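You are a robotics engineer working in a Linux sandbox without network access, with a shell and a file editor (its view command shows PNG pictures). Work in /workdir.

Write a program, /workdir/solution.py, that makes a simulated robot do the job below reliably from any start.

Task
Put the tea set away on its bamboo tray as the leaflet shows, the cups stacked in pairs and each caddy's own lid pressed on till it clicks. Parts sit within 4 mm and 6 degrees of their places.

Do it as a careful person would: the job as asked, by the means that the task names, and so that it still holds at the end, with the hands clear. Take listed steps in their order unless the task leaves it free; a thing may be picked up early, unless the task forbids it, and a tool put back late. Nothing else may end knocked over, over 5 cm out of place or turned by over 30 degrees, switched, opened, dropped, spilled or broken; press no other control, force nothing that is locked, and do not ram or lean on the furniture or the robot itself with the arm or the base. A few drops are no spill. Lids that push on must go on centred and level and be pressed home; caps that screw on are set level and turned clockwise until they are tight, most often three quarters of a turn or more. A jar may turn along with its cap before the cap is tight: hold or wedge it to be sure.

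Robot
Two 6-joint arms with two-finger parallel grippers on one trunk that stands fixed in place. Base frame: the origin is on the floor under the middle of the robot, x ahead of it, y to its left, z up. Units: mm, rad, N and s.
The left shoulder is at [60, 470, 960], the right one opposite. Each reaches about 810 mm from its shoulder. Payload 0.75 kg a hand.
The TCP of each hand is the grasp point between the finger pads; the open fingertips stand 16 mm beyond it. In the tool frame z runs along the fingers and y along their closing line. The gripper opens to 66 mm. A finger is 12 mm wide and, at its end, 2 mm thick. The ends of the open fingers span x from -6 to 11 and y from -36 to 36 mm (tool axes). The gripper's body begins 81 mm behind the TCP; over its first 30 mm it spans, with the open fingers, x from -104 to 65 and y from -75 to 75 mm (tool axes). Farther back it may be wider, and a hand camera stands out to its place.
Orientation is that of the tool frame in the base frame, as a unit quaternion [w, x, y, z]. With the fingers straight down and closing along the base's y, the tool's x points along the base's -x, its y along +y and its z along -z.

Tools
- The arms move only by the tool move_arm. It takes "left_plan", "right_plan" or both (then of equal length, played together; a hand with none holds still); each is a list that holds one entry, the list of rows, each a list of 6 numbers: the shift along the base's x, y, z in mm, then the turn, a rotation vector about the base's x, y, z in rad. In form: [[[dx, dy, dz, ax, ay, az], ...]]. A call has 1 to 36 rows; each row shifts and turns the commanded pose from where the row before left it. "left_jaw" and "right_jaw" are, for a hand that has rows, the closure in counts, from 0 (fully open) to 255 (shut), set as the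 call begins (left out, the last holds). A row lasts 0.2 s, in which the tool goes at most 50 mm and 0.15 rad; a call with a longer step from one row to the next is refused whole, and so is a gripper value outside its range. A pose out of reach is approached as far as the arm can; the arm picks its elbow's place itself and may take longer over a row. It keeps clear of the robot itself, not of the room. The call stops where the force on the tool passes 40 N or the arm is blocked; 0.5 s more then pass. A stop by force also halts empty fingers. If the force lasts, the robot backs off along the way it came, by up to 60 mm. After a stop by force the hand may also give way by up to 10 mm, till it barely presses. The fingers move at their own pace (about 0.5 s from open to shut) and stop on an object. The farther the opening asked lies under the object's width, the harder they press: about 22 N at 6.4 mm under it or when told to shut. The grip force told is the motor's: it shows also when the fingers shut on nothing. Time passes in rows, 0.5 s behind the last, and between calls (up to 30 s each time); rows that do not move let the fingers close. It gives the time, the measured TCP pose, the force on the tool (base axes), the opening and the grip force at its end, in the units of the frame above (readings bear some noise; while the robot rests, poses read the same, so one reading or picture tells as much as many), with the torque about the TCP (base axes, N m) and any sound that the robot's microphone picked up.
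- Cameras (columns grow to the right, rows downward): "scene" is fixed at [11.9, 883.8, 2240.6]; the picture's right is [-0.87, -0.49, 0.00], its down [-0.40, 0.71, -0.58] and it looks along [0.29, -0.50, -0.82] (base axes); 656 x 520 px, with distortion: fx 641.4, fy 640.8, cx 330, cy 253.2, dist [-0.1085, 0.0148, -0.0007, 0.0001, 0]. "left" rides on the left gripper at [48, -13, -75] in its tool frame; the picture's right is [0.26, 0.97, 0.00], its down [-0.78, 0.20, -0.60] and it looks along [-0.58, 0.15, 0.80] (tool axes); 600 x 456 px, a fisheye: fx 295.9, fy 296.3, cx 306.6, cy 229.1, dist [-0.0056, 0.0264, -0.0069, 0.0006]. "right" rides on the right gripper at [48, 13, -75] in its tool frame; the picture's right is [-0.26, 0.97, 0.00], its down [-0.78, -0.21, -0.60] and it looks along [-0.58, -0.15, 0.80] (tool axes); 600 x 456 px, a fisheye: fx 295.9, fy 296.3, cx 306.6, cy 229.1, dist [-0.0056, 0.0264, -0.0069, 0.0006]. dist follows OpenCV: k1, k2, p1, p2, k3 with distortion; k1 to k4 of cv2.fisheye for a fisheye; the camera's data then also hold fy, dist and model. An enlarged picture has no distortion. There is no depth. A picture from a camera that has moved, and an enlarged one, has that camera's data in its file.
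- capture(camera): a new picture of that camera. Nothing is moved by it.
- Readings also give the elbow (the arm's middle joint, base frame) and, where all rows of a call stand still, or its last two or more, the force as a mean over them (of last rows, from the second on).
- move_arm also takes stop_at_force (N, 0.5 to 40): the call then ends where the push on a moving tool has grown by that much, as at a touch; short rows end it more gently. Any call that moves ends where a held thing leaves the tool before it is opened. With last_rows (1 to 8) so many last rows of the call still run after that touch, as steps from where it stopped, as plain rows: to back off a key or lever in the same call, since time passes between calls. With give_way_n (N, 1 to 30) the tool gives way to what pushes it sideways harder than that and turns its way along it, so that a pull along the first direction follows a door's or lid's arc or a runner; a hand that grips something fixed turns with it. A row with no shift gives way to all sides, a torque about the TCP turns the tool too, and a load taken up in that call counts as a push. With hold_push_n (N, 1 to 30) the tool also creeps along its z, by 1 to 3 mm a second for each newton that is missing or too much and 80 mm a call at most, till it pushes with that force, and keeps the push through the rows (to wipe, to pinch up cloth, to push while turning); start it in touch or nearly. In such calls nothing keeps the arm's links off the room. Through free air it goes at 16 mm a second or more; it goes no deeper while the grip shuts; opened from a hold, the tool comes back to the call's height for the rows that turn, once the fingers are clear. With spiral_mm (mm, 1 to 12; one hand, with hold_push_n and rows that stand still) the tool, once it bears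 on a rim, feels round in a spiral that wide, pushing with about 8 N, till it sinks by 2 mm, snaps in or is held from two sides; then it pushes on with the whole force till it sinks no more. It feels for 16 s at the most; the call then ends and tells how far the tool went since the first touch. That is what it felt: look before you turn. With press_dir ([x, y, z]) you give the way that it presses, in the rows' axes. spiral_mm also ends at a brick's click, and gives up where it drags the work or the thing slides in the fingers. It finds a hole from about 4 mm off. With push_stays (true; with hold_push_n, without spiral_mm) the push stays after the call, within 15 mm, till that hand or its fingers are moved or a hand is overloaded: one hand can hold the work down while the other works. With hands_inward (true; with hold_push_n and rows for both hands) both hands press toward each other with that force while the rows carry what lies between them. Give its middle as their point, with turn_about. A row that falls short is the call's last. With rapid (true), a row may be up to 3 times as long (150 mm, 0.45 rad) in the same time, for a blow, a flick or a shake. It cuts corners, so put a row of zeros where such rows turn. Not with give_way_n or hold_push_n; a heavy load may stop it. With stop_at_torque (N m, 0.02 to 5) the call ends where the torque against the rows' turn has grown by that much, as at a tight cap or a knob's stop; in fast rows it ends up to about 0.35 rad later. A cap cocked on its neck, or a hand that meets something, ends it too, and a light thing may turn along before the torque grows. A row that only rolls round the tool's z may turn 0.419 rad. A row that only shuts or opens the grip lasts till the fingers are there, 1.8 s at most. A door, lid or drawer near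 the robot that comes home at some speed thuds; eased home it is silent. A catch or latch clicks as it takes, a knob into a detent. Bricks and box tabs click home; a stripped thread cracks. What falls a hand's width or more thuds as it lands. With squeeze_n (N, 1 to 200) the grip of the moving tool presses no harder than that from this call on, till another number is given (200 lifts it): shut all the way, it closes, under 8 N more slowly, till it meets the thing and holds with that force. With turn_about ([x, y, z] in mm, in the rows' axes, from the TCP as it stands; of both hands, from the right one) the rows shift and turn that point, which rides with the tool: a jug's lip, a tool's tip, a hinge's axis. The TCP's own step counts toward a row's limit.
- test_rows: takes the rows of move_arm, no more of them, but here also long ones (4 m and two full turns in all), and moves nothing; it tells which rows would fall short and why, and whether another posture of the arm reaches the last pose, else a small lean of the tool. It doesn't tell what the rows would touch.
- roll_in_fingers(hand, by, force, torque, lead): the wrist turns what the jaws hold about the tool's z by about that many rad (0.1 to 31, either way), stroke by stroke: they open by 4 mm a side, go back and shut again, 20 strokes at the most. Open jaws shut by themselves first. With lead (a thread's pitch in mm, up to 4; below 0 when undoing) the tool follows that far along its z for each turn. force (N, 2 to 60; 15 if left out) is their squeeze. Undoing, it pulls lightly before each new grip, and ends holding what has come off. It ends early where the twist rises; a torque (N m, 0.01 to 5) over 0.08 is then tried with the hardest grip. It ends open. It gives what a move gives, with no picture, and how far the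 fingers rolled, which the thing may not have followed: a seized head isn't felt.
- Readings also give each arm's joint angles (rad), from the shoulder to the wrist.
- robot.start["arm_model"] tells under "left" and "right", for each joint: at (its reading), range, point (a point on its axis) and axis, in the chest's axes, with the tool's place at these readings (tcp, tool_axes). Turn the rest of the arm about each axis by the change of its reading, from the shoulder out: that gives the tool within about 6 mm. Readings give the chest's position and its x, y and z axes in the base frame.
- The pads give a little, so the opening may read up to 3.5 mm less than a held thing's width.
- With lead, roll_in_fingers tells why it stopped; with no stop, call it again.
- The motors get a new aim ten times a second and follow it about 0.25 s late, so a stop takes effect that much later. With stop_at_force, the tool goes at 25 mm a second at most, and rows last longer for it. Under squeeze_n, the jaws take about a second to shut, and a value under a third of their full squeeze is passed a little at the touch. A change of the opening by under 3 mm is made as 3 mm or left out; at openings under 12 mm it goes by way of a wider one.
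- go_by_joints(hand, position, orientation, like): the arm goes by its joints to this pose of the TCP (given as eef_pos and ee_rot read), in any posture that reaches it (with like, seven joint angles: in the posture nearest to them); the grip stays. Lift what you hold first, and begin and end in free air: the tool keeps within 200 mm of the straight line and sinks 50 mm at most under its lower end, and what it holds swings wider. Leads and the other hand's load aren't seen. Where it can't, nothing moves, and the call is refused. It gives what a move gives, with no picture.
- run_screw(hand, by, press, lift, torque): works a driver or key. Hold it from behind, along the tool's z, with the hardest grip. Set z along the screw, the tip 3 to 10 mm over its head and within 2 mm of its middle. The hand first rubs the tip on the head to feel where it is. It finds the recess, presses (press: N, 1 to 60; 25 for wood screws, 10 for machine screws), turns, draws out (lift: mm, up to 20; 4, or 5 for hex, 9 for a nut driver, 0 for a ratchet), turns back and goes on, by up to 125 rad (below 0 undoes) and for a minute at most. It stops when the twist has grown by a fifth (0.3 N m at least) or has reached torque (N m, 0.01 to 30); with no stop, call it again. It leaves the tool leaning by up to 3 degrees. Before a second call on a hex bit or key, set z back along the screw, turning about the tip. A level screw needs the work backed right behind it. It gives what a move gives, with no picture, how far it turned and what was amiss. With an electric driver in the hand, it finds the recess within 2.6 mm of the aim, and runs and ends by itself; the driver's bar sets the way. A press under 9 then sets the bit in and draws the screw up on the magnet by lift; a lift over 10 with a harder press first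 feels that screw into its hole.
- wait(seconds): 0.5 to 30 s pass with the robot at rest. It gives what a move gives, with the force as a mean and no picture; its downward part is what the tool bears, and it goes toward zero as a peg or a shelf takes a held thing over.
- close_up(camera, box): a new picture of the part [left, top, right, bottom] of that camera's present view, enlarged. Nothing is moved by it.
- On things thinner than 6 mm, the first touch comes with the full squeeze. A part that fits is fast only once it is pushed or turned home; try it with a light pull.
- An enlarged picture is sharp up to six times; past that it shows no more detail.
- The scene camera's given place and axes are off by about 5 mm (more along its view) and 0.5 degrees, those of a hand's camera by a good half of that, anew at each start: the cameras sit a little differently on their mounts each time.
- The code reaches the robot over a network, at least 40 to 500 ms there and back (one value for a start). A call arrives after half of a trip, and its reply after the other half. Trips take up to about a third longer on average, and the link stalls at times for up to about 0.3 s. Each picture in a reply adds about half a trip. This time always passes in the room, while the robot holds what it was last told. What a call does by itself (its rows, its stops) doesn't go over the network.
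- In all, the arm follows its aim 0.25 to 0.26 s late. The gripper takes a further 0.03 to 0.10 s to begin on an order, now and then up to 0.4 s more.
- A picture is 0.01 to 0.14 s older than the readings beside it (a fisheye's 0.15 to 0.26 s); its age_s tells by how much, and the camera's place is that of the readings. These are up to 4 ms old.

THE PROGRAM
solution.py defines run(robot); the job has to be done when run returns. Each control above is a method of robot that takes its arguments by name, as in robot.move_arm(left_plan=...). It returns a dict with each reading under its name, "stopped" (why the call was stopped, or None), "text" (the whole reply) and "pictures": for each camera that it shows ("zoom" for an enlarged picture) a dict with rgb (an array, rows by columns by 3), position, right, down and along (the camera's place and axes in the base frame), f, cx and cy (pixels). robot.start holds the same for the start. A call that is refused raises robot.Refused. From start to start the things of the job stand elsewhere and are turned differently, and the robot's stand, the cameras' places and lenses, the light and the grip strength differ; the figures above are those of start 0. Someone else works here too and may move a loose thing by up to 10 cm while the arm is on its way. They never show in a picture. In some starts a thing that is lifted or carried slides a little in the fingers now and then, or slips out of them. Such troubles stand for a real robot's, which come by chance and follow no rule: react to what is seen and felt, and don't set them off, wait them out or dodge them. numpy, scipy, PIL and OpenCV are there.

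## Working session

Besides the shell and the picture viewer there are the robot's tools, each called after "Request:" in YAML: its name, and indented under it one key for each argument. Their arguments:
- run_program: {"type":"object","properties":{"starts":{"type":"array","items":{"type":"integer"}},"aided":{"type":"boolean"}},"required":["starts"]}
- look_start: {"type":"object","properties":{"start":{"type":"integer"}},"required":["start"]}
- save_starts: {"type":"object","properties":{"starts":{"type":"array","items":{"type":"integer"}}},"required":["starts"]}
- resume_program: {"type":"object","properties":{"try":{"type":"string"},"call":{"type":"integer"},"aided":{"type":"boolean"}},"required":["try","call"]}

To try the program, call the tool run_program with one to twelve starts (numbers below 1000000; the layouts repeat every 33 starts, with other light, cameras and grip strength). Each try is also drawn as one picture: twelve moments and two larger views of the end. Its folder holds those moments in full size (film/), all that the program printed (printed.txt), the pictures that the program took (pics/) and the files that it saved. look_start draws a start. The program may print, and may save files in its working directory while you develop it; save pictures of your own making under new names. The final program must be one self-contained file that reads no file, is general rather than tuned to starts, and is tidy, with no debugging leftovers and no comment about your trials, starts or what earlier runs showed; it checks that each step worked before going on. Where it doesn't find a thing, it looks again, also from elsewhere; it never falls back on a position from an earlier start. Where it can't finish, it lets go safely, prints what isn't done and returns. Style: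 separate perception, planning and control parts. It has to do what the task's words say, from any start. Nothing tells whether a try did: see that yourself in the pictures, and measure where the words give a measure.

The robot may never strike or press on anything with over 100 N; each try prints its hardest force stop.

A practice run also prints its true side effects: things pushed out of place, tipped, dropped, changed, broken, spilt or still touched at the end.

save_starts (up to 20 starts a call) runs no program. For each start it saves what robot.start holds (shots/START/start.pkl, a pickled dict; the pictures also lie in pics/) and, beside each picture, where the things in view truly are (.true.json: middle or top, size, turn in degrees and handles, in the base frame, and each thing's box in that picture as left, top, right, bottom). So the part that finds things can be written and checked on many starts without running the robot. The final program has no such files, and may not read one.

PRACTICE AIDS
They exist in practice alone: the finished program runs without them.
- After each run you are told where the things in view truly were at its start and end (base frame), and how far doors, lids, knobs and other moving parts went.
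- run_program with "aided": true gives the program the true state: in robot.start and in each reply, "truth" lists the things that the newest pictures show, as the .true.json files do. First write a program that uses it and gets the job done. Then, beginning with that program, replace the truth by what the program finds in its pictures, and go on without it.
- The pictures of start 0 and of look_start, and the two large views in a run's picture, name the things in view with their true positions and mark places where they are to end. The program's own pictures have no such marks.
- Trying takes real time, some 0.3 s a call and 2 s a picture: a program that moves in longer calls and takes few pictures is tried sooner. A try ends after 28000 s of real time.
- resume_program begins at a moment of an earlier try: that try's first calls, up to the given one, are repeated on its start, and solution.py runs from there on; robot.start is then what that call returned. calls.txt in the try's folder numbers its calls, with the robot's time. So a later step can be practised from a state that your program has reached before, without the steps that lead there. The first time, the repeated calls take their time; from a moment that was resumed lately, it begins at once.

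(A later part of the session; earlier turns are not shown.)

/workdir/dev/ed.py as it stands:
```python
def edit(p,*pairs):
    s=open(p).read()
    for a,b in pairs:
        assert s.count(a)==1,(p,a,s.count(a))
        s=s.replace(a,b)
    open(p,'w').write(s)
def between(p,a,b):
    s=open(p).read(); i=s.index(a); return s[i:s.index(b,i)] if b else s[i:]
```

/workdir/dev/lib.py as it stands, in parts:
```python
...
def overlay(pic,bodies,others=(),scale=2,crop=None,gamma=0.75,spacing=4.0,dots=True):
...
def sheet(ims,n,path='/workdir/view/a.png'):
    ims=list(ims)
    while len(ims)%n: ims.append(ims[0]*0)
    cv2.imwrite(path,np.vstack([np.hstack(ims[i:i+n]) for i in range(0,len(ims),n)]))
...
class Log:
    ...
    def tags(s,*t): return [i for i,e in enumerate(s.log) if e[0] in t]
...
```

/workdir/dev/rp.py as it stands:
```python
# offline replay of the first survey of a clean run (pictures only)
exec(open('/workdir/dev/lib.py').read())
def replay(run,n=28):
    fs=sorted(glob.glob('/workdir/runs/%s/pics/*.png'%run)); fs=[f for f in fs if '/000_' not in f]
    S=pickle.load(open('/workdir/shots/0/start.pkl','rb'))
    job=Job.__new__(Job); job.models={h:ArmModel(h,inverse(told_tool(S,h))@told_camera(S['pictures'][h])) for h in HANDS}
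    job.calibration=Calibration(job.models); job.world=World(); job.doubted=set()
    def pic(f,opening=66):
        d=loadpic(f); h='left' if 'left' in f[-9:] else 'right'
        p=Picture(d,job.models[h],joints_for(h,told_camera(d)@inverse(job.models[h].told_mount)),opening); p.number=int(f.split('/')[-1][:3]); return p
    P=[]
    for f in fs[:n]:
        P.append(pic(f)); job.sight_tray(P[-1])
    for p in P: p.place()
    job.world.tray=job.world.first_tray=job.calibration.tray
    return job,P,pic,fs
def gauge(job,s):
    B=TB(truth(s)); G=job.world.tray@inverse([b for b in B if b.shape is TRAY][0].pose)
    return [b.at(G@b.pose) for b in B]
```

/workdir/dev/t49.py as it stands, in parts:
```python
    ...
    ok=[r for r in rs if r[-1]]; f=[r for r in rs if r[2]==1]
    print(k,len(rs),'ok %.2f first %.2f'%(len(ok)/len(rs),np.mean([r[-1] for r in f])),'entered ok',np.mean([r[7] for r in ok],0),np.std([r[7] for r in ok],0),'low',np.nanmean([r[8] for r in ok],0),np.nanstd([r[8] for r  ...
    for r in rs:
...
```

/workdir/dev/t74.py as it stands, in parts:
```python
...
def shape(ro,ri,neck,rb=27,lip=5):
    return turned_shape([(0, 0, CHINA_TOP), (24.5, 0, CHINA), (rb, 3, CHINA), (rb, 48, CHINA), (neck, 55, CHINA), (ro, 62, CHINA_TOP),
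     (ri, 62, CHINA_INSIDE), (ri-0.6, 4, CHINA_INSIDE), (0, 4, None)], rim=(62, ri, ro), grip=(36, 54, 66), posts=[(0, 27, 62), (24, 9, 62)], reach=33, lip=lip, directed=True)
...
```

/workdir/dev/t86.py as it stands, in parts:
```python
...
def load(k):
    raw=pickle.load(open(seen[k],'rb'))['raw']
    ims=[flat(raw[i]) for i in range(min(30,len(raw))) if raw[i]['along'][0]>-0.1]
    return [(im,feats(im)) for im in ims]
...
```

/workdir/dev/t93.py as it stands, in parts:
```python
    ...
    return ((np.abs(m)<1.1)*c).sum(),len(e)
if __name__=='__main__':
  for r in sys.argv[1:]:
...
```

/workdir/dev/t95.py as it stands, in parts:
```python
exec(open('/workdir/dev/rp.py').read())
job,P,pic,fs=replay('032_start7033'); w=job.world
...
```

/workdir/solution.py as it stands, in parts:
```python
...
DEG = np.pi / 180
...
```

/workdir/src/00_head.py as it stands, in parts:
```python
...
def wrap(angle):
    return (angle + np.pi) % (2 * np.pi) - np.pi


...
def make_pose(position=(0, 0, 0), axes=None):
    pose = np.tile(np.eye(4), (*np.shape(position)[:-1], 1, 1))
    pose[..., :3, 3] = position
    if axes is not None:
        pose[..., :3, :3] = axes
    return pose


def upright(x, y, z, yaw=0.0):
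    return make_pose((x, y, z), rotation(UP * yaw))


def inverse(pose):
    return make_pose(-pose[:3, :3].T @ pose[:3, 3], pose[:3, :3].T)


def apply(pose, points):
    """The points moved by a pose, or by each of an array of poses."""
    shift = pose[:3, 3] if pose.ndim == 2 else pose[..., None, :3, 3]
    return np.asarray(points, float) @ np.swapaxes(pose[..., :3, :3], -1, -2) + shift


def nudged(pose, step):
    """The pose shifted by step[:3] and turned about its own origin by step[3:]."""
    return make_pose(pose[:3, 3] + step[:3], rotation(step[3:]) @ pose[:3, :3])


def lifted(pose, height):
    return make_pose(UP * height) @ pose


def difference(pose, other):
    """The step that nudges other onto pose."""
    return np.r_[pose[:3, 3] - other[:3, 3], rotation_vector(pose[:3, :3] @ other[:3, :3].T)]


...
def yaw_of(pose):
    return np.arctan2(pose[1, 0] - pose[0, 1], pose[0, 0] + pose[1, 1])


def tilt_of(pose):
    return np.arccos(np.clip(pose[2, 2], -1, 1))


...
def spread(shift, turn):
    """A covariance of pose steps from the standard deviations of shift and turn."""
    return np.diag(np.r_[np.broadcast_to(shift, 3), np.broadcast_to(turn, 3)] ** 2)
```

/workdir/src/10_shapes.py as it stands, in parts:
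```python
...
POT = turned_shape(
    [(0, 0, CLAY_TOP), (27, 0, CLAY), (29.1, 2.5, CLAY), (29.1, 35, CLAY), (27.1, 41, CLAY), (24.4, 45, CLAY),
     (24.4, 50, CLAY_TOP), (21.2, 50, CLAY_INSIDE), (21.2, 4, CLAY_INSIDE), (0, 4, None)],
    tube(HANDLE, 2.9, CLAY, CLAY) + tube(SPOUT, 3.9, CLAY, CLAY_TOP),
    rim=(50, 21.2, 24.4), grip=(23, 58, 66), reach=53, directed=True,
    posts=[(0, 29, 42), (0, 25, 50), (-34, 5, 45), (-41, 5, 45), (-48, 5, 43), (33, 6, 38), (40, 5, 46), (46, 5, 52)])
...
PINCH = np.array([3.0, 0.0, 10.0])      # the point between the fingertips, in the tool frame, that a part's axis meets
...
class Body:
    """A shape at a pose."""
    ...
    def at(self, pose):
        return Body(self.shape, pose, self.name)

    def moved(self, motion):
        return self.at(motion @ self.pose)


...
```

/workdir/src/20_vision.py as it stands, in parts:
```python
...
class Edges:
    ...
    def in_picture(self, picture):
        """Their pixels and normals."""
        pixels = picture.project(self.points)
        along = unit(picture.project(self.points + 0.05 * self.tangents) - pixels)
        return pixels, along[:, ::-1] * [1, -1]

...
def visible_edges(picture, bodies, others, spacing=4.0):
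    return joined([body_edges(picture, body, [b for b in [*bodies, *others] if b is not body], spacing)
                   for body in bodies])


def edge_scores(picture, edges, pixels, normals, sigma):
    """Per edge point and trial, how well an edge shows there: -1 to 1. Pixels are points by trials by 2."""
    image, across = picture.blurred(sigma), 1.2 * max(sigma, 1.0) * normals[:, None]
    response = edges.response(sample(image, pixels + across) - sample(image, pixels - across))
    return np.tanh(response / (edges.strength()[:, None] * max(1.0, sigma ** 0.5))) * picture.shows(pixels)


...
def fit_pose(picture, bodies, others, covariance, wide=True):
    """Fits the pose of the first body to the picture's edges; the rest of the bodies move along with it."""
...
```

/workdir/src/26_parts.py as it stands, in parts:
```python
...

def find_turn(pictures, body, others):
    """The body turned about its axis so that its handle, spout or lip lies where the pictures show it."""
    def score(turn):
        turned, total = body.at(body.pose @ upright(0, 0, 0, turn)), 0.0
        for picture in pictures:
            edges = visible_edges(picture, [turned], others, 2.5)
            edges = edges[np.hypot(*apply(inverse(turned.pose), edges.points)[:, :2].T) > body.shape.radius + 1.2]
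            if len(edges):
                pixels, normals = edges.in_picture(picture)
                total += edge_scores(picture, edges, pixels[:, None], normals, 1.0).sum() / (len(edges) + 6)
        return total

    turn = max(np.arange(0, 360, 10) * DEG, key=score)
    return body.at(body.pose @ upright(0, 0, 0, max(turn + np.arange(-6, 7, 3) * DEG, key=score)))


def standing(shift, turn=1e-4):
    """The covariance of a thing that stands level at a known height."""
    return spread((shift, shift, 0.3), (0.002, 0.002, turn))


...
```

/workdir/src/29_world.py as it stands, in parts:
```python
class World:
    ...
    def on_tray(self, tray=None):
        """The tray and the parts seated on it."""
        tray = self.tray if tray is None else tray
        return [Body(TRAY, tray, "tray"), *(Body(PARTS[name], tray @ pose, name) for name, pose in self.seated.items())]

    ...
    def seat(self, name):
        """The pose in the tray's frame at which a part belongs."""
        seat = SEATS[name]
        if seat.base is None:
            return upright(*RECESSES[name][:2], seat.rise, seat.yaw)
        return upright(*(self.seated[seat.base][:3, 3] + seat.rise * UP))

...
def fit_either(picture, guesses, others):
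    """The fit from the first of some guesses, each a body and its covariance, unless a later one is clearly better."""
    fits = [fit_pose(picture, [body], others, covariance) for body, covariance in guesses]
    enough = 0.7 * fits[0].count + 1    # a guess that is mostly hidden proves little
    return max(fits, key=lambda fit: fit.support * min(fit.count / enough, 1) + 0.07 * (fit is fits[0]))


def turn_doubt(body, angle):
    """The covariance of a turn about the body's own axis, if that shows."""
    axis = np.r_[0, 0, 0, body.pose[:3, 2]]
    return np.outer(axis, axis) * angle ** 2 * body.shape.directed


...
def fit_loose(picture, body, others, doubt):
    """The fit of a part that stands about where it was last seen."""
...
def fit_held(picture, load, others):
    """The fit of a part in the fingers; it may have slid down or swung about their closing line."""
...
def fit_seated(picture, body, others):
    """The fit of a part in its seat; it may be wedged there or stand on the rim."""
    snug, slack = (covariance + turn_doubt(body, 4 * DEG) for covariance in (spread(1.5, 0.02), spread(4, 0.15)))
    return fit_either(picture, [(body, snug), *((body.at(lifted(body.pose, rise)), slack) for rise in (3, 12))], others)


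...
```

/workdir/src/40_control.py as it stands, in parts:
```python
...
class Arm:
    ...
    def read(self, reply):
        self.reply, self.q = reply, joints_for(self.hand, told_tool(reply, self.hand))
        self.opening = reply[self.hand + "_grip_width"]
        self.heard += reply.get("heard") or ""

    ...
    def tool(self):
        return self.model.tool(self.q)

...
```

```bash
cd /workdir && cat > dev/t96.py <<'EOF'
exec(open('/workdir/dev/rp.py').read())
def scan(pictures,body,others,turns):
    out=[]
    for turn in turns:
        turned, total = body.at(body.pose @ upright(0, 0, 0, turn)), 0.0
        for picture in pictures:
            edges = visible_edges(picture, [turned], others, 2.5)
            edges = edges[np.hypot(*apply(inverse(turned.pose), edges.points)[:, :2].T) > body.shape.radius + 1.2]
            if len(edges):
                pixels, normals = edges.in_picture(picture)
                total += edge_scores(picture, edges, pixels[:, None], normals, 1.0).sum() / (len(edges) + 6)
        out.append(total)
    return np.array(out)
TU=np.arange(-12,12.1,1.5)
if __name__=='__main__':
    job,P,pic,fs=replay('032_start7028'); w=job.world
    print([f.split('/')[-1] for f in fs if 150<=int(f.split('/')[-1][:3])<=200])
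    G=lambda n,o: pic([f for f in fs if '/%03d_'%n in f][0],o)
    p=G(159,66); b=Body(POT,upright(362,0,740,np.pi),'pot'); b=find_turn([p],b.at(fit_pose(p,[b],[],standing(5)).pose),[])
    for n,d in ((159,2),(163,5),(166,2)):
        p=G(n,66); fit=fit_loose(p,b,[],d); b=b.at(fit.pose); print(n,'%.2f'%fit.support,fit.count,yaw_of(fit.pose)/DEG,'\n   ',(100*scan([p],b,[],TU*DEG)).astype(int))
    p=G(171,56.5); load=b.at(inverse(p.tool)@make_pose(np.r_[apply(p.tool,PINCH)[:2],765])@make_pose(axes=b.pose[:3,:3]))
    for n in (171,173,176,186):
        p=G(n,56.5); fit=fit_held(p,load,w.on_tray()); d=difference(fit.pose,p.tool@load.pose)
        print(n,'%.2f'%fit.support,fit.count,d[:3],d[3:]/DEG,'yaw',(yaw_of(fit.pose)/DEG).round(1),'sd %.1f'%(np.sqrt(fit.covariance[5,5])/DEG),'tool',(yaw_of(p.tool@make_pose(axes=np.diag([1,-1,-1])))/DEG).round(1),p.tool[:3,3].round(1)); load=load.at(inverse(p.tool)@fit.pose)
        print('   ',(100*scan([p],load.at(fit.pose),w.on_tray(),TU*DEG)).astype(int))
    print(yaw_of(w.tray)/DEG)
EOF
python dev/t96.py; sed -n 155,200p runs/032_start7028/calls.txt | cut -c1-150
```

```text
['152_left.png', '154_left.png', '159_left.png', '163_right.png', '166_right.png', '171_right.png', '173_right.png', '176_right.png', '186_right.png', '190_right.png', '194_left.png', '196_left.png']
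159 0.62 240 -170.98541400525485 
    [  0 -14 -20 -18 -12  -7   7  17  17  14   4   0  -2  -1  -1  -2  -2]
163 0.67 202 -171.72863218197904 
    [ 13   0  -9  -1  -8 -14  -8   6  19   8  -7  -7  -5  -3  -2  -8  -3]
166 0.57 281 -172.72833193101908 
    [16 22 31 49 71 42 25 22 17 10  3  8  4  7  2  4 14]
171 0.57 305 [ 0.86  0.81 -0.05] [ 0.88 -1.37 -0.01] yaw -172.7 sd 0.5 tool -155.2 [356.1   0.4 805.2]
    [-4 -1 25 56 42 19 11  7  1 -4 -4 -8  4  2  3 -2  0]
173 0.55 312 [-1.23 -1.19  0.33] [-0.03 -1.73 -2.23] yaw -175.8 sd 0.4 tool -156.1 [613.8 -25.4 837.5]
    [ 30  35  27  23  20   8   0 -15   7   0  -8  -9  -9  -6  -9  -8   1]
176 0.49 313 [-2.23  0.1  -0.45] [0.22 1.8  0.59] yaw -174.7 sd 0.5 tool -155.7 [616.4 -24.5 817.6]
    [ -5   3   5   4   3   3 -12 -21  -9  -5  -7  -8  -4  -3   0   1   3]
186 0.59 251 [ 0.42  0.19 -0.05] [ 0.03 -0.09 -0.48] yaw -175.8 sd 0.2 tool -156.0 [619.  -24.2 795.2]
    [ 18  18  12  11   6  15  13  -7  30   6  -4  -8  -3  -6  -8 -13   2]
179.40118494528676
155 406.2 s move_arm
156 408.0 s move_arm
157 408.1 s capture
158 413.9 s move_arm
159 418.1 s move_arm
160 418.2 s capture
161 420.5 s move_arm
162 420.6 s capture
163 422.8 s move_arm
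164 423.6 s move_arm
165 425.2 s move_arm
166 426.6 s move_arm
167 426.8 s capture
168 434.0 s move_arm
169 434.1 s capture
170 437.0 s move_arm
171 437.8 s move_arm
172 437.9 s capture
173 439.6 s move_arm
174 440.4 s move_arm
175 442.1 s move_arm
176 443.5 s move_arm
177 444.9 s move_arm
178 445.0 s capture
179 447.5 s move_arm
180 449.5 s move_arm
181 449.6 s capture
182 458.3 s move_arm
183 458.4 s capture
184 462.8 s move_arm
185 463.8 s move_arm
186 464.7 s move_arm
187 465.5 s move_arm
188 465.6 s capture
189 467.0 s move_arm
190 467.8 s move_arm
191 469.4 s move_arm
192 470.8 s move_arm
193 470.9 s capture
194 479.4 s move_arm
195 480.6 s move_arm
196 480.7 s capture
197 483.2 s move_arm
198 483.3 s capture
199 485.8 s move_arm
200 486.6 s move_arm
```

```bash
cd /workdir && ls runs/032_start7028 runs/032_start7028/film | head -50; cat runs/032_start7028/printed.txt; ls runs/032_start7028/pics | tail -5; python - <<'EOF'
import json
for c in ('scene',):
    for t in json.load(open('/workdir/shots/%d/pics/000_scene.true.json'%(7028%33)))['things']:
        if 'pot' in t['name'] or 'tray' in t['name']: print(t)
EOF
```

```text
runs/032_start7028:
calls.txt
film
film.png
pics
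printed.txt
solution.py

runs/032_start7028/film:
00_0s.png
01_40s.png
02_68s.png
03_110s.png
04_143s.png
05_239s.png
06_332s.png
07_463s.png
08_574s.png
09_790s.png
10_929s.png
11_1042s.png
Taking stock again: the pot is not where it was
The tea set is put away.
585_left.png
589_right.json
589_right.png
591_right.json
591_right.png
{'name': 'bamboo tea tray', 'centre': [562.0, 11.0, 753.0], 'size': [254.0, 164.0, 26.0], 'yaw': 179.0, 'tilt': 0, 'foot_top_z': [740.0, 766.0], 'box': [221, 206, 355, 296]}
{'name': 'small clay pot', 'centre': [632.0, 360.0, 765.0], 'size': [101.0, 58.0, 50.0], 'yaw': -175.0, 'tilt': 0, 'foot_top_z': [740.0, 790.0], 'box': [151, 332, 196, 369]}
{'name': 'clay pot lid', 'centre': [356.0, 195.0, 753.0], 'size': [48.0, 48.0, 26.0], 'yaw': 60.0, 'tilt': 0, 'foot_top_z': [740.0, 766.0], 'box': [326, 331, 350, 352]}
```

```bash
cd /workdir && cat > dev/t97.py <<'EOF'
import sys
exec(open('/workdir/dev/t96.py').read().split("if __name__")[0])
rows=[]
for d in sorted(sum([glob.glob('/workdir/runs/%s_start*/log.pkl'%r) for r in sys.argv[1:]],[])):
    r=d.split('/')[-2]
    try: L=Log(r)
    except Exception: continue
    tray=L[L.tags('stock')[0]][1][0]; g=None
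    for k in L.raw:
        for t in L.raw[k]['truth'] or []:
            if t['name']=='bamboo tea tray' and g is None: g=wrap(2*(yaw_of(tray.pose)-t['yaw']*DEG))/2
    out=[]
    for i,(t,c,v) in enumerate(L.log):
        if t in('locate','in hand','seated') and v[1][0][3]=='pot':
            v=L[i]; p=v[0]; b=v[1][0]
            if tilt_of(b.pose)>10*DEG: continue
            tr=[x for x in p.truth or [] if x['name']=='small clay pot']
            s=scan([p],b,v[2],TU*DEG); e=wrap(yaw_of(b.pose)-g-tr[0]['yaw']*DEG)/DEG if tr else np.nan
            rows.append((r,i,t,e,TU[s.argmax()],s.max(),s[len(TU)//2]))
            out.append('%s%d e%.0f s%.0f(%d/%d)'%(t[0],i,e,TU[s.argmax()],100*s.max(),100*s[len(TU)//2]))
    print(r,' '.join(out),flush=True)
EOF
(python dev/t97.py 024 029 030 > /tmp/a1.txt &  python dev/t97.py 031 028 > /tmp/a2.txt; wait); cat /tmp/a1.txt /tmp/a2.txt
```

```text
024_start100 l2 e-0 s0(77/77) l3 e0 s0(75/75) i6 e1 s0(86/86) i7 e1 s0(75/75) i11 e-0 s0(68/68) i17 e0 s0(48/48) s20 e-0 s0(70/70)
024_start101 l2 e0 s0(72/72) l3 e0 s0(67/67) i6 e-0 s0(77/77) l21 e-0 s0(79/79) l22 e-0 s0(78/78) i25 e0 s0(81/81) i26 e-0 s0(78/78) i30 e-0 s0(84/84) i36 e-0 s0(76/76) s39 e-0 s0(78/78)
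024_start102 l2 e-1 s0(81/81) l3 e-0 s0(80/80) i6 e-0 s0(62/62)
024_start103 l2 e-0 s0(58/58) l3 e-0 s0(61/61) i6 e0 s0(63/63) l22 e-0 s0(57/57) l23 e-0 s0(50/50) i26 e0 s0(62/62) i27 e1 s0(48/48) i31 e1 s0(70/70) i38 e1 s0(40/40) i40 e1 s0(70/70) i46 e1 s0(40/40) s49 e0 s0(50/50)
024_start104 l2 e-0 s0(68/68) l3 e-0 s0(63/63) i6 e0 s0(54/54) i7 e-0 s0(46/46) i11 e-1 s0(39/39) i17 e-0 s0(32/32) s20 e-0 s0(61/61)
024_start105 l2 e32 s0(12/12) l8 e0 s0(65/65) l9 e0 s0(58/58) i12 e0 s0(76/76) i13 e1 s0(65/65) i17 e1 s0(64/64) i23 e1 s0(40/40) s26 e0 s0(62/62)
029_start100 
029_start101 
029_start103 
029_start107 
029_start108 
029_start110 
030_start100 
030_start101 
030_start108 
030_start110 
028_start198 l2 enan s0(63/63) l3 enan s0(48/48) i6 enan s0(64/64) i8 enan s0(72/72) i9 enan s0(64/64) l11 enan s0(53/53) l13 enan s0(76/76) l14 enan s0(47/47) i17 enan s0(75/75) i18 enan s0(74/74) i22 enan s0(63/63) i28 enan s0(45/45) s31 enan s0(66/66)
028_start204 l2 enan s0(68/68) l3 enan s0(60/60) i6 enan s0(73/73) i7 enan s0(70/70) i11 enan s0(61/61) i17 enan s0(39/39) s20 enan s0(58/58)
028_start207 l2 enan s0(62/62) l4 enan s0(71/71) l5 enan s0(78/78) i8 enan s0(79/79) i10 enan s0(66/66) i11 enan s0(60/60) l13 enan s0(44/44) l15 enan s-2(65/65) l16 enan s0(68/68) i19 enan s0(45/45) i20 enan s2(38/27) i24 enan s0(38/38) i30 enan s0(35/35) s33 enan s0(60/60)
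028_start211 l10 enan s0(28/28) l16 enan s0(70/70) l17 enan s0(60/60) i20 enan s0(62/62) i21 enan s0(46/46) i25 enan s0(60/60) i31 enan s0(61/61) s34 enan s0(56/56)
028_start216 l2 enan s0(75/75) l3 enan s0(69/69) i6 enan s0(71/71) i7 enan s0(71/71) i11 enan s0(52/52) i17 enan s0(41/41) s20 enan s0(73/73)
028_start217 l2 enan s0(73/73) l3 enan s0(71/71) i6 enan s0(75/75) i7 enan s0(79/79) i11 enan s0(51/51) i17 enan s0(48/48) s20 enan s0(77/77)
028_start218 l2 enan s0(74/74) l3 enan s0(58/58) i6 enan s0(37/37) i7 enan s2(32/29) i11 enan s2(30/14) i17 enan s9(33/14) s20 enan s0(60/60)
028_start219 l2 enan s0(82/82) l3 enan s0(79/79) i6 enan s0(70/70) i7 enan s0(76/76) i11 enan s0(65/65) i17 enan s0(45/45) s20 enan s0(77/77)
028_start220 l2 enan s0(45/45) l3 enan s0(66/66) i6 enan s0(69/69) i7 enan s0(87/87) i11 enan s0(61/61) i17 enan s0(69/69) s20 enan s0(69/69)
028_start221 l2 enan s0(73/73) l3 enan s0(75/75) i6 enan s0(69/69) i7 enan s0(71/71) i11 enan s0(76/76) i17 enan s0(65/65) s20 enan s0(80/80)
028_start222 l2 enan s0(72/72) l3 enan s0(66/66) i6 enan s0(67/67) i8 enan s0(82/82) i9 enan s0(65/65) l11 enan s0(36/36) l13 enan s0(64/64) l14 enan s-2(64/62) i17 enan s0(61/61) i18 enan s0(43/43) i22 enan s0(42/42) i28 enan s0(43/43) s31 enan s0(71/71)
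031_start203 l2 enan s0(68/68) l3 enan s0(59/59) i6 enan s0(44/44) i7 enan s0(45/45) i11 enan s0(48/48) i17 enan s0(50/50) s20 enan s0(55/55)
031_start205 l2 enan s-3(11/7) l8 enan s0(69/69) l9 enan s0(58/58) i12 enan s0(75/75) i13 enan s0(73/73) i17 enan s0(58/58) i23 enan s0(35/35) i25 enan s0(46/46) i30 enan s0(51/51) i36 enan s0(32/32) s39 enan s0(74/74)
031_start206 l2 enan s0(58/58) l3 enan s0(51/51) i6 enan s0(51/51) i8 enan s0(70/70) i9 enan s0(55/55) l11 enan s0(39/39) l13 enan s0(79/79) l14 enan s0(64/64) i17 enan s0(69/69) i18 enan s0(68/68) i22 enan s0(59/59) i28 enan s0(47/47) s31 enan s0(77/77)
031_start208 l2 enan s0(74/74) l3 enan s0(66/66) i6 enan s0(64/64) i8 enan s0(73/73) i9 enan s0(50/50) l11 enan s0(18/18) l13 enan s0(52/52) l14 enan s0(9/9) i17 enan s-2(16/14) i18 enan s0(63/63) i22 enan s0(52/52) i28 enan s0(46/46) s31 enan s0(56/56)
031_start223 l2 enan s0(18/18) l11 enan s0(62/62) l12 enan s0(62/62) i15 enan s0(63/63) i17 enan s0(77/77) i18 enan s0(76/76) l20 enan s0(83/83) l22 enan s0(75/75) l23 enan s0(64/64) i26 enan s0(63/63) i27 enan s0(60/60) i31 enan s0(60/60) i37 enan s0(50/50) s40 enan s0(60/60)
031_start224 l2 enan s0(78/78) l3 enan s0(66/66) i6 enan s0(76/76) i8 enan s0(73/73) i9 enan s0(72/72) l11 enan s0(72/72) l13 enan s0(66/66) l14 enan s0(69/69) i17 enan s0(83/83) i18 enan s0(75/75) i22 enan s0(70/70) i28 enan s0(39/39) s31 enan s0(66/66)
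031_start225 l2 enan s0(34/34) l3 enan s0(42/42) i6 enan s0(63/63) i8 enan s0(75/75) i9 enan s0(52/52) l11 enan s0(53/53) l13 enan s0(76/76) l14 enan s0(45/45) i17 enan s0(56/56) i18 enan s0(76/76) i22 enan s0(70/70) i28 enan s0(54/54) s31 enan s0(68/68)
031_start226 l2 enan s0(78/78) l3 enan s0(76/76) i6 enan s0(88/88) i7 enan s0(89/89) i11 enan s0(79/79) i17 enan s0(84/84) s20 enan s0(84/84)
031_start227 l2 enan s0(68/68) l3 enan s0(36/36) i6 enan s0(59/59) i7 enan s0(74/74) i11 enan s0(67/67) i17 enan s0(41/41) s20 enan s0(60/60)
031_start228 l2 enan s0(70/70) l3 enan s0(71/71) i6 enan s0(63/63) i8 enan s0(65/65) i9 enan s0(65/65) l11 enan s0(72/72) l13 enan s0(78/78) l14 enan s0(34/34) i17 enan s0(34/34) i18 enan s0(65/65) i22 enan s0(56/56) i28 enan s0(36/36) s31 enan s0(74/74)
031_start229 l2 enan s0(71/71) l3 enan s0(71/71) i6 enan s0(55/55) i8 enan s0(65/65) i9 enan s0(57/57) l11 enan s0(60/60) l13 enan s0(68/68) l14 enan s0(60/60) i17 enan s0(60/60) i18 enan s-2(43/34) i22 enan s-2(37/28) i28 enan s0(34/34) s31 enan s0(55/55)
```

```bash
cd /workdir && cat > dev/t98.py <<'EOF'
exec(open('/workdir/dev/t96.py').read().split("if __name__")[0])
job,P,pic,fs=replay('032_start7028'); w=job.world
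G=lambda n,o: pic([f for f in fs if '/%03d_'%n in f][0],o)
FULL=np.arange(0,360,2.); ims=[]
def best(p,b,o):
    s=scan([p],b,o,FULL*DEG); k=[i for i in np.argsort(-s) if s[i]>=s[i-1] and s[i]>=s[(i+1)%len(s)]][:3]
    print('    scan',[(round(wrap(yaw_of(b.pose)+FULL[i]*DEG)/DEG),round(s[i],2)) for i in k]); return b.at(b.pose@upright(0,0,0,FULL[k[0]]*DEG))
b=Body(POT,upright(362,0,740,np.pi),'pot')
for n in (152,154,159,163,166):
    o=66 if n>154 else 56.5
    p=G(n,o)
    if n<159: continue
    b=b.at(fit_pose(p,[b],[],spread((5,5,1.5),0.01)).pose); b=best(p,b,[]); fit=fit_loose(p,b,[],2); b=b.at(fit.pose); print(n,'%.2f'%fit.support,fit.count,yaw_of(fit.pose)/DEG,b.position)
    ims.append(put(overlay(p,[b],[],scale=3,crop=400),str(n)))
p=G(171,56.5); load=b.at(inverse(p.tool)@make_pose(np.r_[apply(p.tool,PINCH)[:2],765])@make_pose(axes=b.pose[:3,:3]))
for n in (171,173,176,186):
    p=G(n,56.5); fit=fit_held(p,load,w.on_tray()); print(n,'first %.2f'%fit.support,(yaw_of(fit.pose)/DEG).round(1))
    b=best(p,load.at(fit.pose),w.on_tray()); fit=fit_held(p,b.moved(inverse(p.tool)),w.on_tray()); load=load.at(inverse(p.tool)@fit.pose)
    print(n,'%.2f'%fit.support,fit.count,'yaw',(yaw_of(fit.pose)/DEG).round(1),'tilt',tilt_of(fit.pose)/DEG)
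    ims.append(put(overlay(p,[load.at(fit.pose)],w.on_tray(),scale=3,crop=400),str(n)))
p=G(190,66); b=Body(POT,w.tray@w.seat('pot'),'pot'); fit=fit_seated(p,b,w.on_tray()); print(190,fit.support,yaw_of(fit.pose)/DEG); b=best(p,b.at(fit.pose),w.on_tray()); fit=fit_seated(p,b,w.on_tray()); print(190,fit.support,yaw_of(fit.pose)/DEG)
ims.append(put(overlay(p,[b.at(fit.pose)],w.on_tray(),scale=3,crop=400),'190'))
sheet(ims,4)
EOF
python dev/t98.py
```

```text
    scan [(174, np.float64(0.18)), (-172, np.float64(0.18)), (10, np.float64(0.15))]
159 0.64 248 174.94095909573497 [359.88  -1.15 740.06]
    scan [(9, np.float64(0.19)), (-171, np.float64(0.18)), (175, np.float64(0.16))]
163 0.67 202 8.36146341508606 [360.05  -1.04 738.58]
    scan [(-180, np.float64(0.61)), (14, np.float64(0.2)), (-4, np.float64(0.18))]
166 0.64 280 -178.87810067610272 [358.68  -0.91 739.76]
171 first 0.59 -179.4
    scan [(-179, np.float64(0.51)), (7, np.float64(0.45)), (29, np.float64(0.43))]
171 0.59 304 yaw -179.4 tilt 1.290515570154065
173 first 0.57 179.1
    scan [(-75, np.float64(0.54)), (123, np.float64(0.46)), (151, np.float64(0.46))]
173 0.59 291 yaw -76.0 tilt 1.9863984059376254
176 first 0.50 -75.6
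    scan [(-56, np.float64(0.44)), (132, np.float64(0.42)), (-74, np.float64(0.39))]
176 0.51 316 yaw -54.9 tilt 2.5337365329280175
186 first 0.59 124.3
    scan [(26, np.float64(0.53)), (-2, np.float64(0.44)), (8, np.float64(0.44))]
186 0.58 257 yaw 25.6 tilt 0.49630373460195754
190 0.8366290901954002 -176.38906968375778
    scan [(-176, np.float64(0.83)), (-142, np.float64(0.5)), (-146, np.float64(0.41))]
190 0.8219723904259242 -176.33124316930832
```

View /workdir/view/a.png

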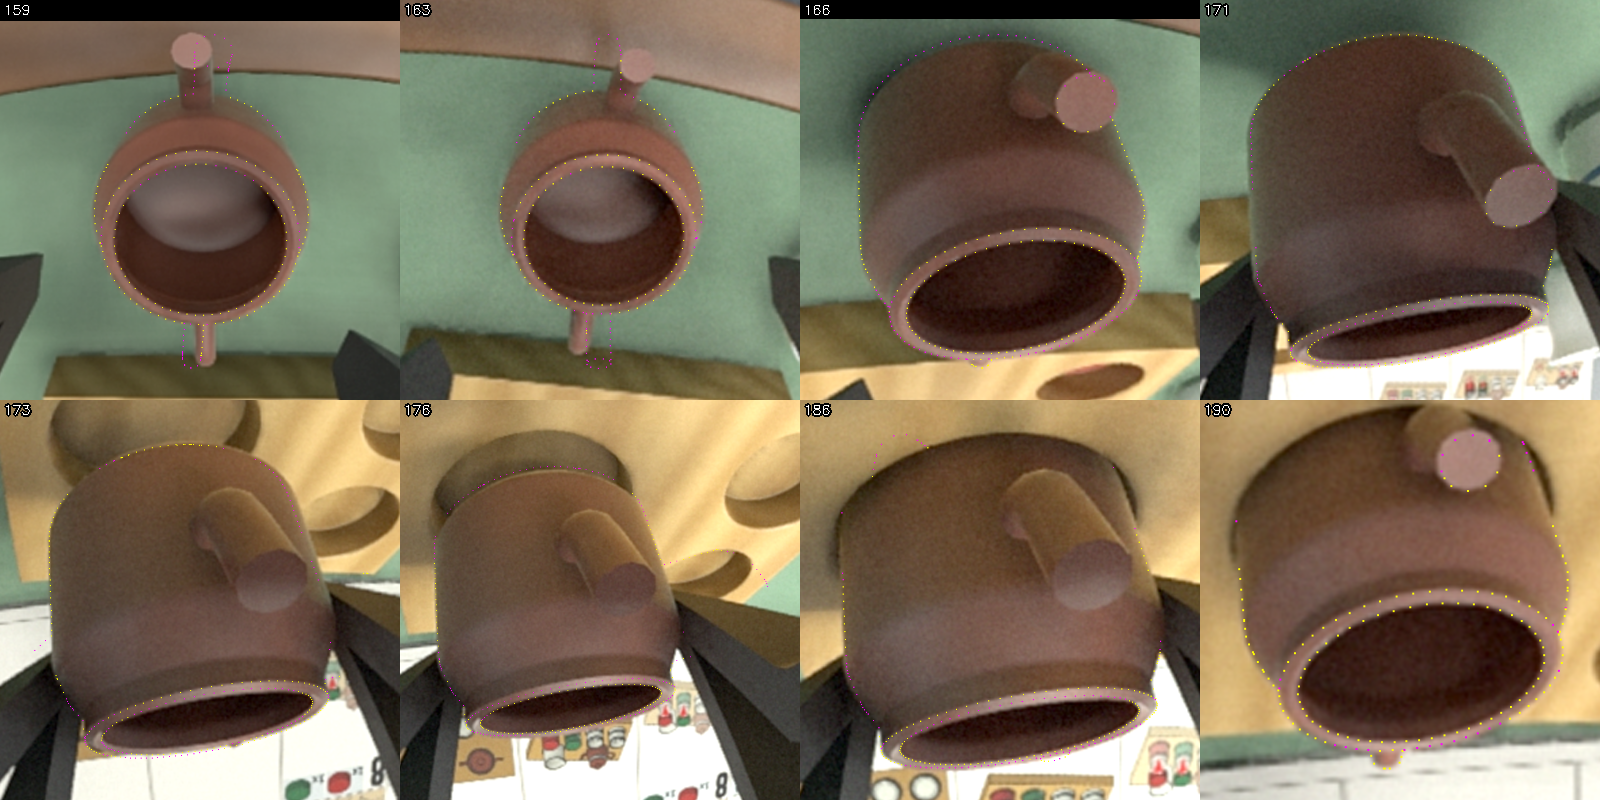

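```bash
cd /workdir && cat > /tmp/e3.py <<'EOF'
exec(open('/workdir/dev/ed.py').read())
edit('src/26_parts.py',
('''def find_turn(pictures, body, others):
    """The body turned about its axis so that its handle, spout or lip lies where the pictures show it."""
    def score(turn):
        turned, total = body.at(body.pose @ upright(0, 0, 0, turn)), 0.0
''','''def best_turn(pictures, body, others, degrees):
    """The body turned about its axis by that of these angles at which its handle, spout or lip shows best."""
    def score(turned):
        total = 0.0
'''),
('''    turn = max(np.arange(0, 360, 10) * DEG, key=score)
    return body.at(body.pose @ upright(0, 0, 0, max(turn + np.arange(-6, 7, 3) * DEG, key=score)))
''','''    return max((body.at(body.pose @ upright(0, 0, 0, angle * DEG)) for angle in degrees), key=score)


def find_turn(pictures, body, others):
    return best_turn(pictures, best_turn(pictures, body, others, range(0, 360, 10)), others, range(-6, 7, 3))
'''))
edit('src/29_world.py',
('''    """The fit of a part in its seat; it may be wedged there or stand on the rim."""
    snug, slack = (covariance + turn_doubt(body, 4 * DEG) for covariance in (spread(1.5, 0.02), spread(4, 0.15)))
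    return fit_either(picture, [(body, snug), *((body.at(lifted(body.pose, rise)), slack) for rise in (3, 12))], others)
''','''    """The fit of a part in its seat; it may be wedged there, stand on the rim or have turned."""
    snug, slack = (covariance + turn_doubt(body, 4 * DEG) for covariance in (spread(1.5, 0.02), spread(4, 0.15)))
    fit = fit_either(picture, [(body, snug), *((body.at(lifted(body.pose, rise)), slack) for rise in (3, 12))], others)
    if body.shape.directed:
        turned = best_turn([picture], body.at(fit.pose), others, np.arange(-18, 19, 1.5))
        fit = fit_pose(picture, [turned], others, fit.covariance + turn_doubt(turned, 1.5 * DEG), wide=False)
    return fit
'''))
EOF
python /tmp/e3.py; cat > dev/t99.py <<'EOF'
# re-fit seated pot/pitcher with the prior turned away by some degrees
import sys
exec(open('/workdir/dev/lib.py').read())
res={}
for d in sorted(sum([glob.glob('/workdir/runs/%s_start*/log.pkl'%r) for r in sys.argv[1:]],[])):
    r=d.split('/')[-2]
    try: L=Log(r)
    except Exception: continue
    for i in L.tags('seated'):
        if L.log[i][2][1][0][3] in('pot','pitcher'):
            v=L[i]; p=v[0]; b=v[1][0]; seat=nudged(b.pose,-np.r_[v[2][0].pose[:3,:3]@v[4][:3],v[2][0].pose[:3,:3]@v[4][3:]])
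            out=[]
            for off in (0,-7,7,-13,13):
                f=fit_seated(p,b.at(seat@upright(0,0,0,off*DEG)),v[2]); out.append(difference(f.pose,seat)[5]/DEG)
                if off==0: s=f.support
            print(r,b.name,'old %.1f sup %.2f'%(v[4][5]/DEG,v[3]['support']),'new sup %.2f'%s,np.round(out,1),flush=True)
EOF
(python dev/t99.py 024 027 > /tmp/a1.txt &  python dev/t99.py 031 028 > /tmp/a2.txt; wait); cat /tmp/a1.txt /tmp/a2.txt | sort -k2,2 -s
```

```text
024_start100 pitcher old 0.9 sup 0.75 new sup 0.76 [0.9 0.7 1.1 0.7 0.6]
024_start101 pitcher old 0.2 sup 0.76 new sup 0.77 [0.3 0.1 0.4 0.3 0.2]
024_start103 pitcher old -1.0 sup 0.78 new sup 0.76 [-0.5 -0.3 -0.8 -0.8 -0.6]
024_start104 pitcher old 0.1 sup 0.77 new sup 0.77 [0.3 0.2 0.  0.1 0. ]
024_start105 pitcher old -0.3 sup 0.72 new sup 0.74 [ 0.2  0.5  0.8 -0.2  0.2]
027_start166 pitcher old 0.7 sup 0.72 new sup 0.73 [0.7 0.9 1.  0.6 0.8]
027_start167 pitcher old 0.2 sup 0.72 new sup 0.71 [0.2 0.1 0.4 0.2 0.2]
027_start168 pitcher old 1.0 sup 0.68 new sup 0.67 [1.1 0.8 0.9 0.8 1. ]
027_start169 pitcher old -0.6 sup 0.77 new sup 0.77 [-0.6 -0.6 -0.7 -0.9 -0.5]
027_start176 pitcher old 1.5 sup 0.78 new sup 0.78 [3.2 2.6 2.9 2.9 2.5]
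027_start177 pitcher old 0.0 sup 0.71 new sup 0.72 [0.1 0.1 0.4 0.  0.8]
027_start179 pitcher old 0.4 sup 0.69 new sup 0.68 [0.4 0.4 0.5 0.9 0.8]
027_start180 pitcher old 0.6 sup 0.73 new sup 0.73 [0.7 0.8 0.7 0.7 1.1]
027_start181 pitcher old 0.3 sup 0.73 new sup 0.75 [ 0.2 -0.6  0.7  0.9  0.6]
027_start182 pitcher old 1.0 sup 0.72 new sup 0.74 [2.4 1.7 2.  2.  1.9]
027_start197 pitcher old -0.7 sup 0.67 new sup 0.69 [-0.8 -0.7 -0.9 -0.9 -0.9]
028_start198 pitcher old -0.7 sup 0.72 new sup 0.74 [-1.  -1.1 -0.5 -1.2 -0.5]
028_start204 pitcher old 1.1 sup 0.81 new sup 0.81 [2.1 2.  2.2 1.9 1.8]
028_start207 pitcher old 1.4 sup 0.76 new sup 0.77 [1.8 1.7 2.2 1.8 2.2]
028_start211 pitcher old -0.4 sup 0.72 new sup 0.76 [-1.  -0.9 -0.6 -0.9 -0.8]
028_start216 pitcher old 0.5 sup 0.74 new sup 0.74 [2.2 1.7 2.1 1.9 1.9]
028_start217 pitcher old 0.0 sup 0.72 new sup 0.73 [-0.7 -1.7 -0.4 -0.9 -1.2]
028_start218 pitcher old 1.7 sup 0.75 new sup 0.77 [2.3 2.2 2.1 2.1 2.6]
028_start219 pitcher old 0.0 sup 0.75 new sup 0.75 [-0.   0.2  0.4 -0.2  0.1]
028_start220 pitcher old 0.9 sup 0.80 new sup 0.79 [4.9 2.9 2.8 2.4 2.8]
028_start221 pitcher old 0.4 sup 0.67 new sup 0.62 [ 0.1 -0.3  0.2 -0.2  0.3]
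028_start222 pitcher old 0.1 sup 0.74 new sup 0.74 [0.2 0.3 0.5 0.1 0.5]
031_start203 pitcher old 0.6 sup 0.84 new sup 0.82 [0.7 0.4 0.9 0.7 0.5]
031_start205 pitcher old 1.5 sup 0.74 new sup 0.74 [2.2 2.4 2.9 2.9 2.3]
031_start206 pitcher old 0.1 sup 0.66 new sup 0.66 [0.2 0.7 0.6 0.6 0.4]
031_start208 pitcher old 0.3 sup 0.64 new sup 0.66 [2.2 1.2 2.2 2.2 1.5]
031_start223 pitcher old 1.0 sup 0.69 new sup 0.69 [1.6 1.3 1.4 1.4 1.7]
031_start224 pitcher old 2.0 sup 0.71 new sup 0.70 [2.8 2.4 2.6 2.8 2.8]
031_start225 pitcher old 2.7 sup 0.73 new sup 0.72 [3.5 3.3 3.4 3.5 3.7]
031_start226 pitcher old -0.1 sup 0.73 new sup 0.72 [-0.4 -0.7 -0.2 -0.3 -0.2]
031_start227 pitcher old 0.2 sup 0.71 new sup 0.69 [ 0.1  0.2 -0.1  0.5 -0.7]
031_start228 pitcher old 0.9 sup 0.72 new sup 0.71 [1.  0.7 1.2 1.  1.2]
031_start229 pitcher old -0.2 sup 0.75 new sup 0.75 [-0.9 -0.7 -0.2 -0.3 -0.2]
024_start100 pot old -0.1 sup 0.80 new sup 0.80 [-0.2 -0.2 -0.2 -0.2 -0.2]
024_start101 pot old -0.4 sup 0.78 new sup 0.77 [-0.4 -0.4 -0.4 -0.4 -0.4]
024_start103 pot old -0.7 sup 0.72 new sup 0.71 [-0.7 -0.7 -0.7 -0.7 -0.7]
024_start104 pot old -0.1 sup 0.80 new sup 0.79 [-0.  0. -0.  0. -0.]
024_start105 pot old -0.1 sup 0.72 new sup 0.72 [-0.1 -0.1 -0.  -0.1 -0. ]
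027_start166 pot old -0.3 sup 0.74 new sup 0.73 [-0.3 -0.4 -0.3 -0.4 -0.3]
027_start167 pot old 0.3 sup 0.77 new sup 0.76 [0.3 0.3 0.3 0.3 0.3]
027_start168 pot old -1.0 sup 0.75 new sup 0.75 [-1. -1. -1. -1. -1.]
027_start169 pot old 0.1 sup 0.69 new sup 0.69 [0.1 0.1 0.1 0.1 0.1]
027_start176 pot old 0.4 sup 0.79 new sup 0.79 [0.4 0.4 0.4 0.4 0.4]
027_start177 pot old -0.7 sup 0.75 new sup 0.74 [-0.7 -0.7 -0.7 -0.8 -0.8]
027_start179 pot old 0.5 sup 0.71 new sup 0.71 [0.5 0.5 0.5 0.5 0.5]
027_start180 pot old -0.7 sup 0.80 new sup 0.78 [-0.8 -0.8 -0.7 -0.8 -0.8]
027_start181 pot old -0.3 sup 0.73 new sup 0.72 [-0.3 -0.3 -0.3 -0.4 -0.3]
027_start182 pot old -0.3 sup 0.77 new sup 0.77 [-0.3 -0.3 -0.3 -0.3 -0.2]
027_start197 pot old 0.0 sup 0.83 new sup 0.82 [-0.   0.   0.   0.1  0. ]
028_start198 pot old -0.6 sup 0.71 new sup 0.69 [-0.6 -0.6 -0.6 -0.6 -0.6]
028_start204 pot old -0.7 sup 0.76 new sup 0.76 [-0.7 -0.7 -0.7 -0.7 -0.7]
028_start207 pot old -0.0 sup 0.87 new sup 0.87 [-0.1 -0.1 -0.  -0.2 -0.1]
028_start211 pot old -0.5 sup 0.71 new sup 0.71 [-0.5 -0.5 -0.5 -0.5 -0.5]
028_start216 pot old -0.4 sup 0.77 new sup 0.77 [-0.4 -0.4 -0.4 -0.4 -0.4]
028_start217 pot old -0.2 sup 0.79 new sup 0.78 [-0.2 -0.2 -0.2 -0.2 -0.3]
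028_start218 pot old 0.9 sup 0.75 new sup 0.75 [1.1 0.4 0.5 1.  0.5]
028_start219 pot old 0.5 sup 0.85 new sup 0.84 [0.5 0.5 0.5 0.5 0.5]
028_start220 pot old -1.5 sup 0.85 new sup 0.86 [-1.5 -1.5 -1.5 -1.6 -1.6]
028_start221 pot old -0.3 sup 0.83 new sup 0.81 [-0.3 -0.3 -0.3 -0.3 -0.3]
028_start222 pot old 0.1 sup 0.89 new sup 0.89 [0.1 0.1 0.1 0.1 0.1]
031_start203 pot old 0.6 sup 0.81 new sup 0.80 [0.6 0.6 0.7 0.6 0.6]
031_start205 pot old 0.1 sup 0.77 new sup 0.77 [0.1 0.1 0.1 0.1 0.1]
031_start206 pot old 1.0 sup 0.79 new sup 0.79 [1. 1. 1. 1. 1.]
031_start208 pot old -0.2 sup 0.67 new sup 0.67 [-0.2 -0.2 -0.2 -0.3 -0.2]
031_start223 pot old -0.1 sup 0.80 new sup 0.79 [-0.1 -0.2 -0.1 -0.2 -0.2]
031_start224 pot old -0.6 sup 0.75 new sup 0.74 [-0.6 -0.6 -0.6 -0.6 -0.6]
031_start225 pot old -0.2 sup 0.74 new sup 0.72 [-0.2 -0.2 -0.2 -0.2 -0.1]
031_start226 pot old -0.6 sup 0.78 new sup 0.77 [-0.6 -0.7 -0.6 -0.7 -0.6]
031_start227 pot old -0.2 sup 0.68 new sup 0.68 [-0.2 -0.2 -0.2 -0.3 -0.2]
031_start228 pot old -0.3 sup 0.72 new sup 0.72 [-0.3 -0.3 -0.3 -0.3 -0.3]
031_start229 pot old -0.9 sup 0.78 new sup 0.78 [-0.9 -0.9 -0.9 -0.9 -0.9]
```

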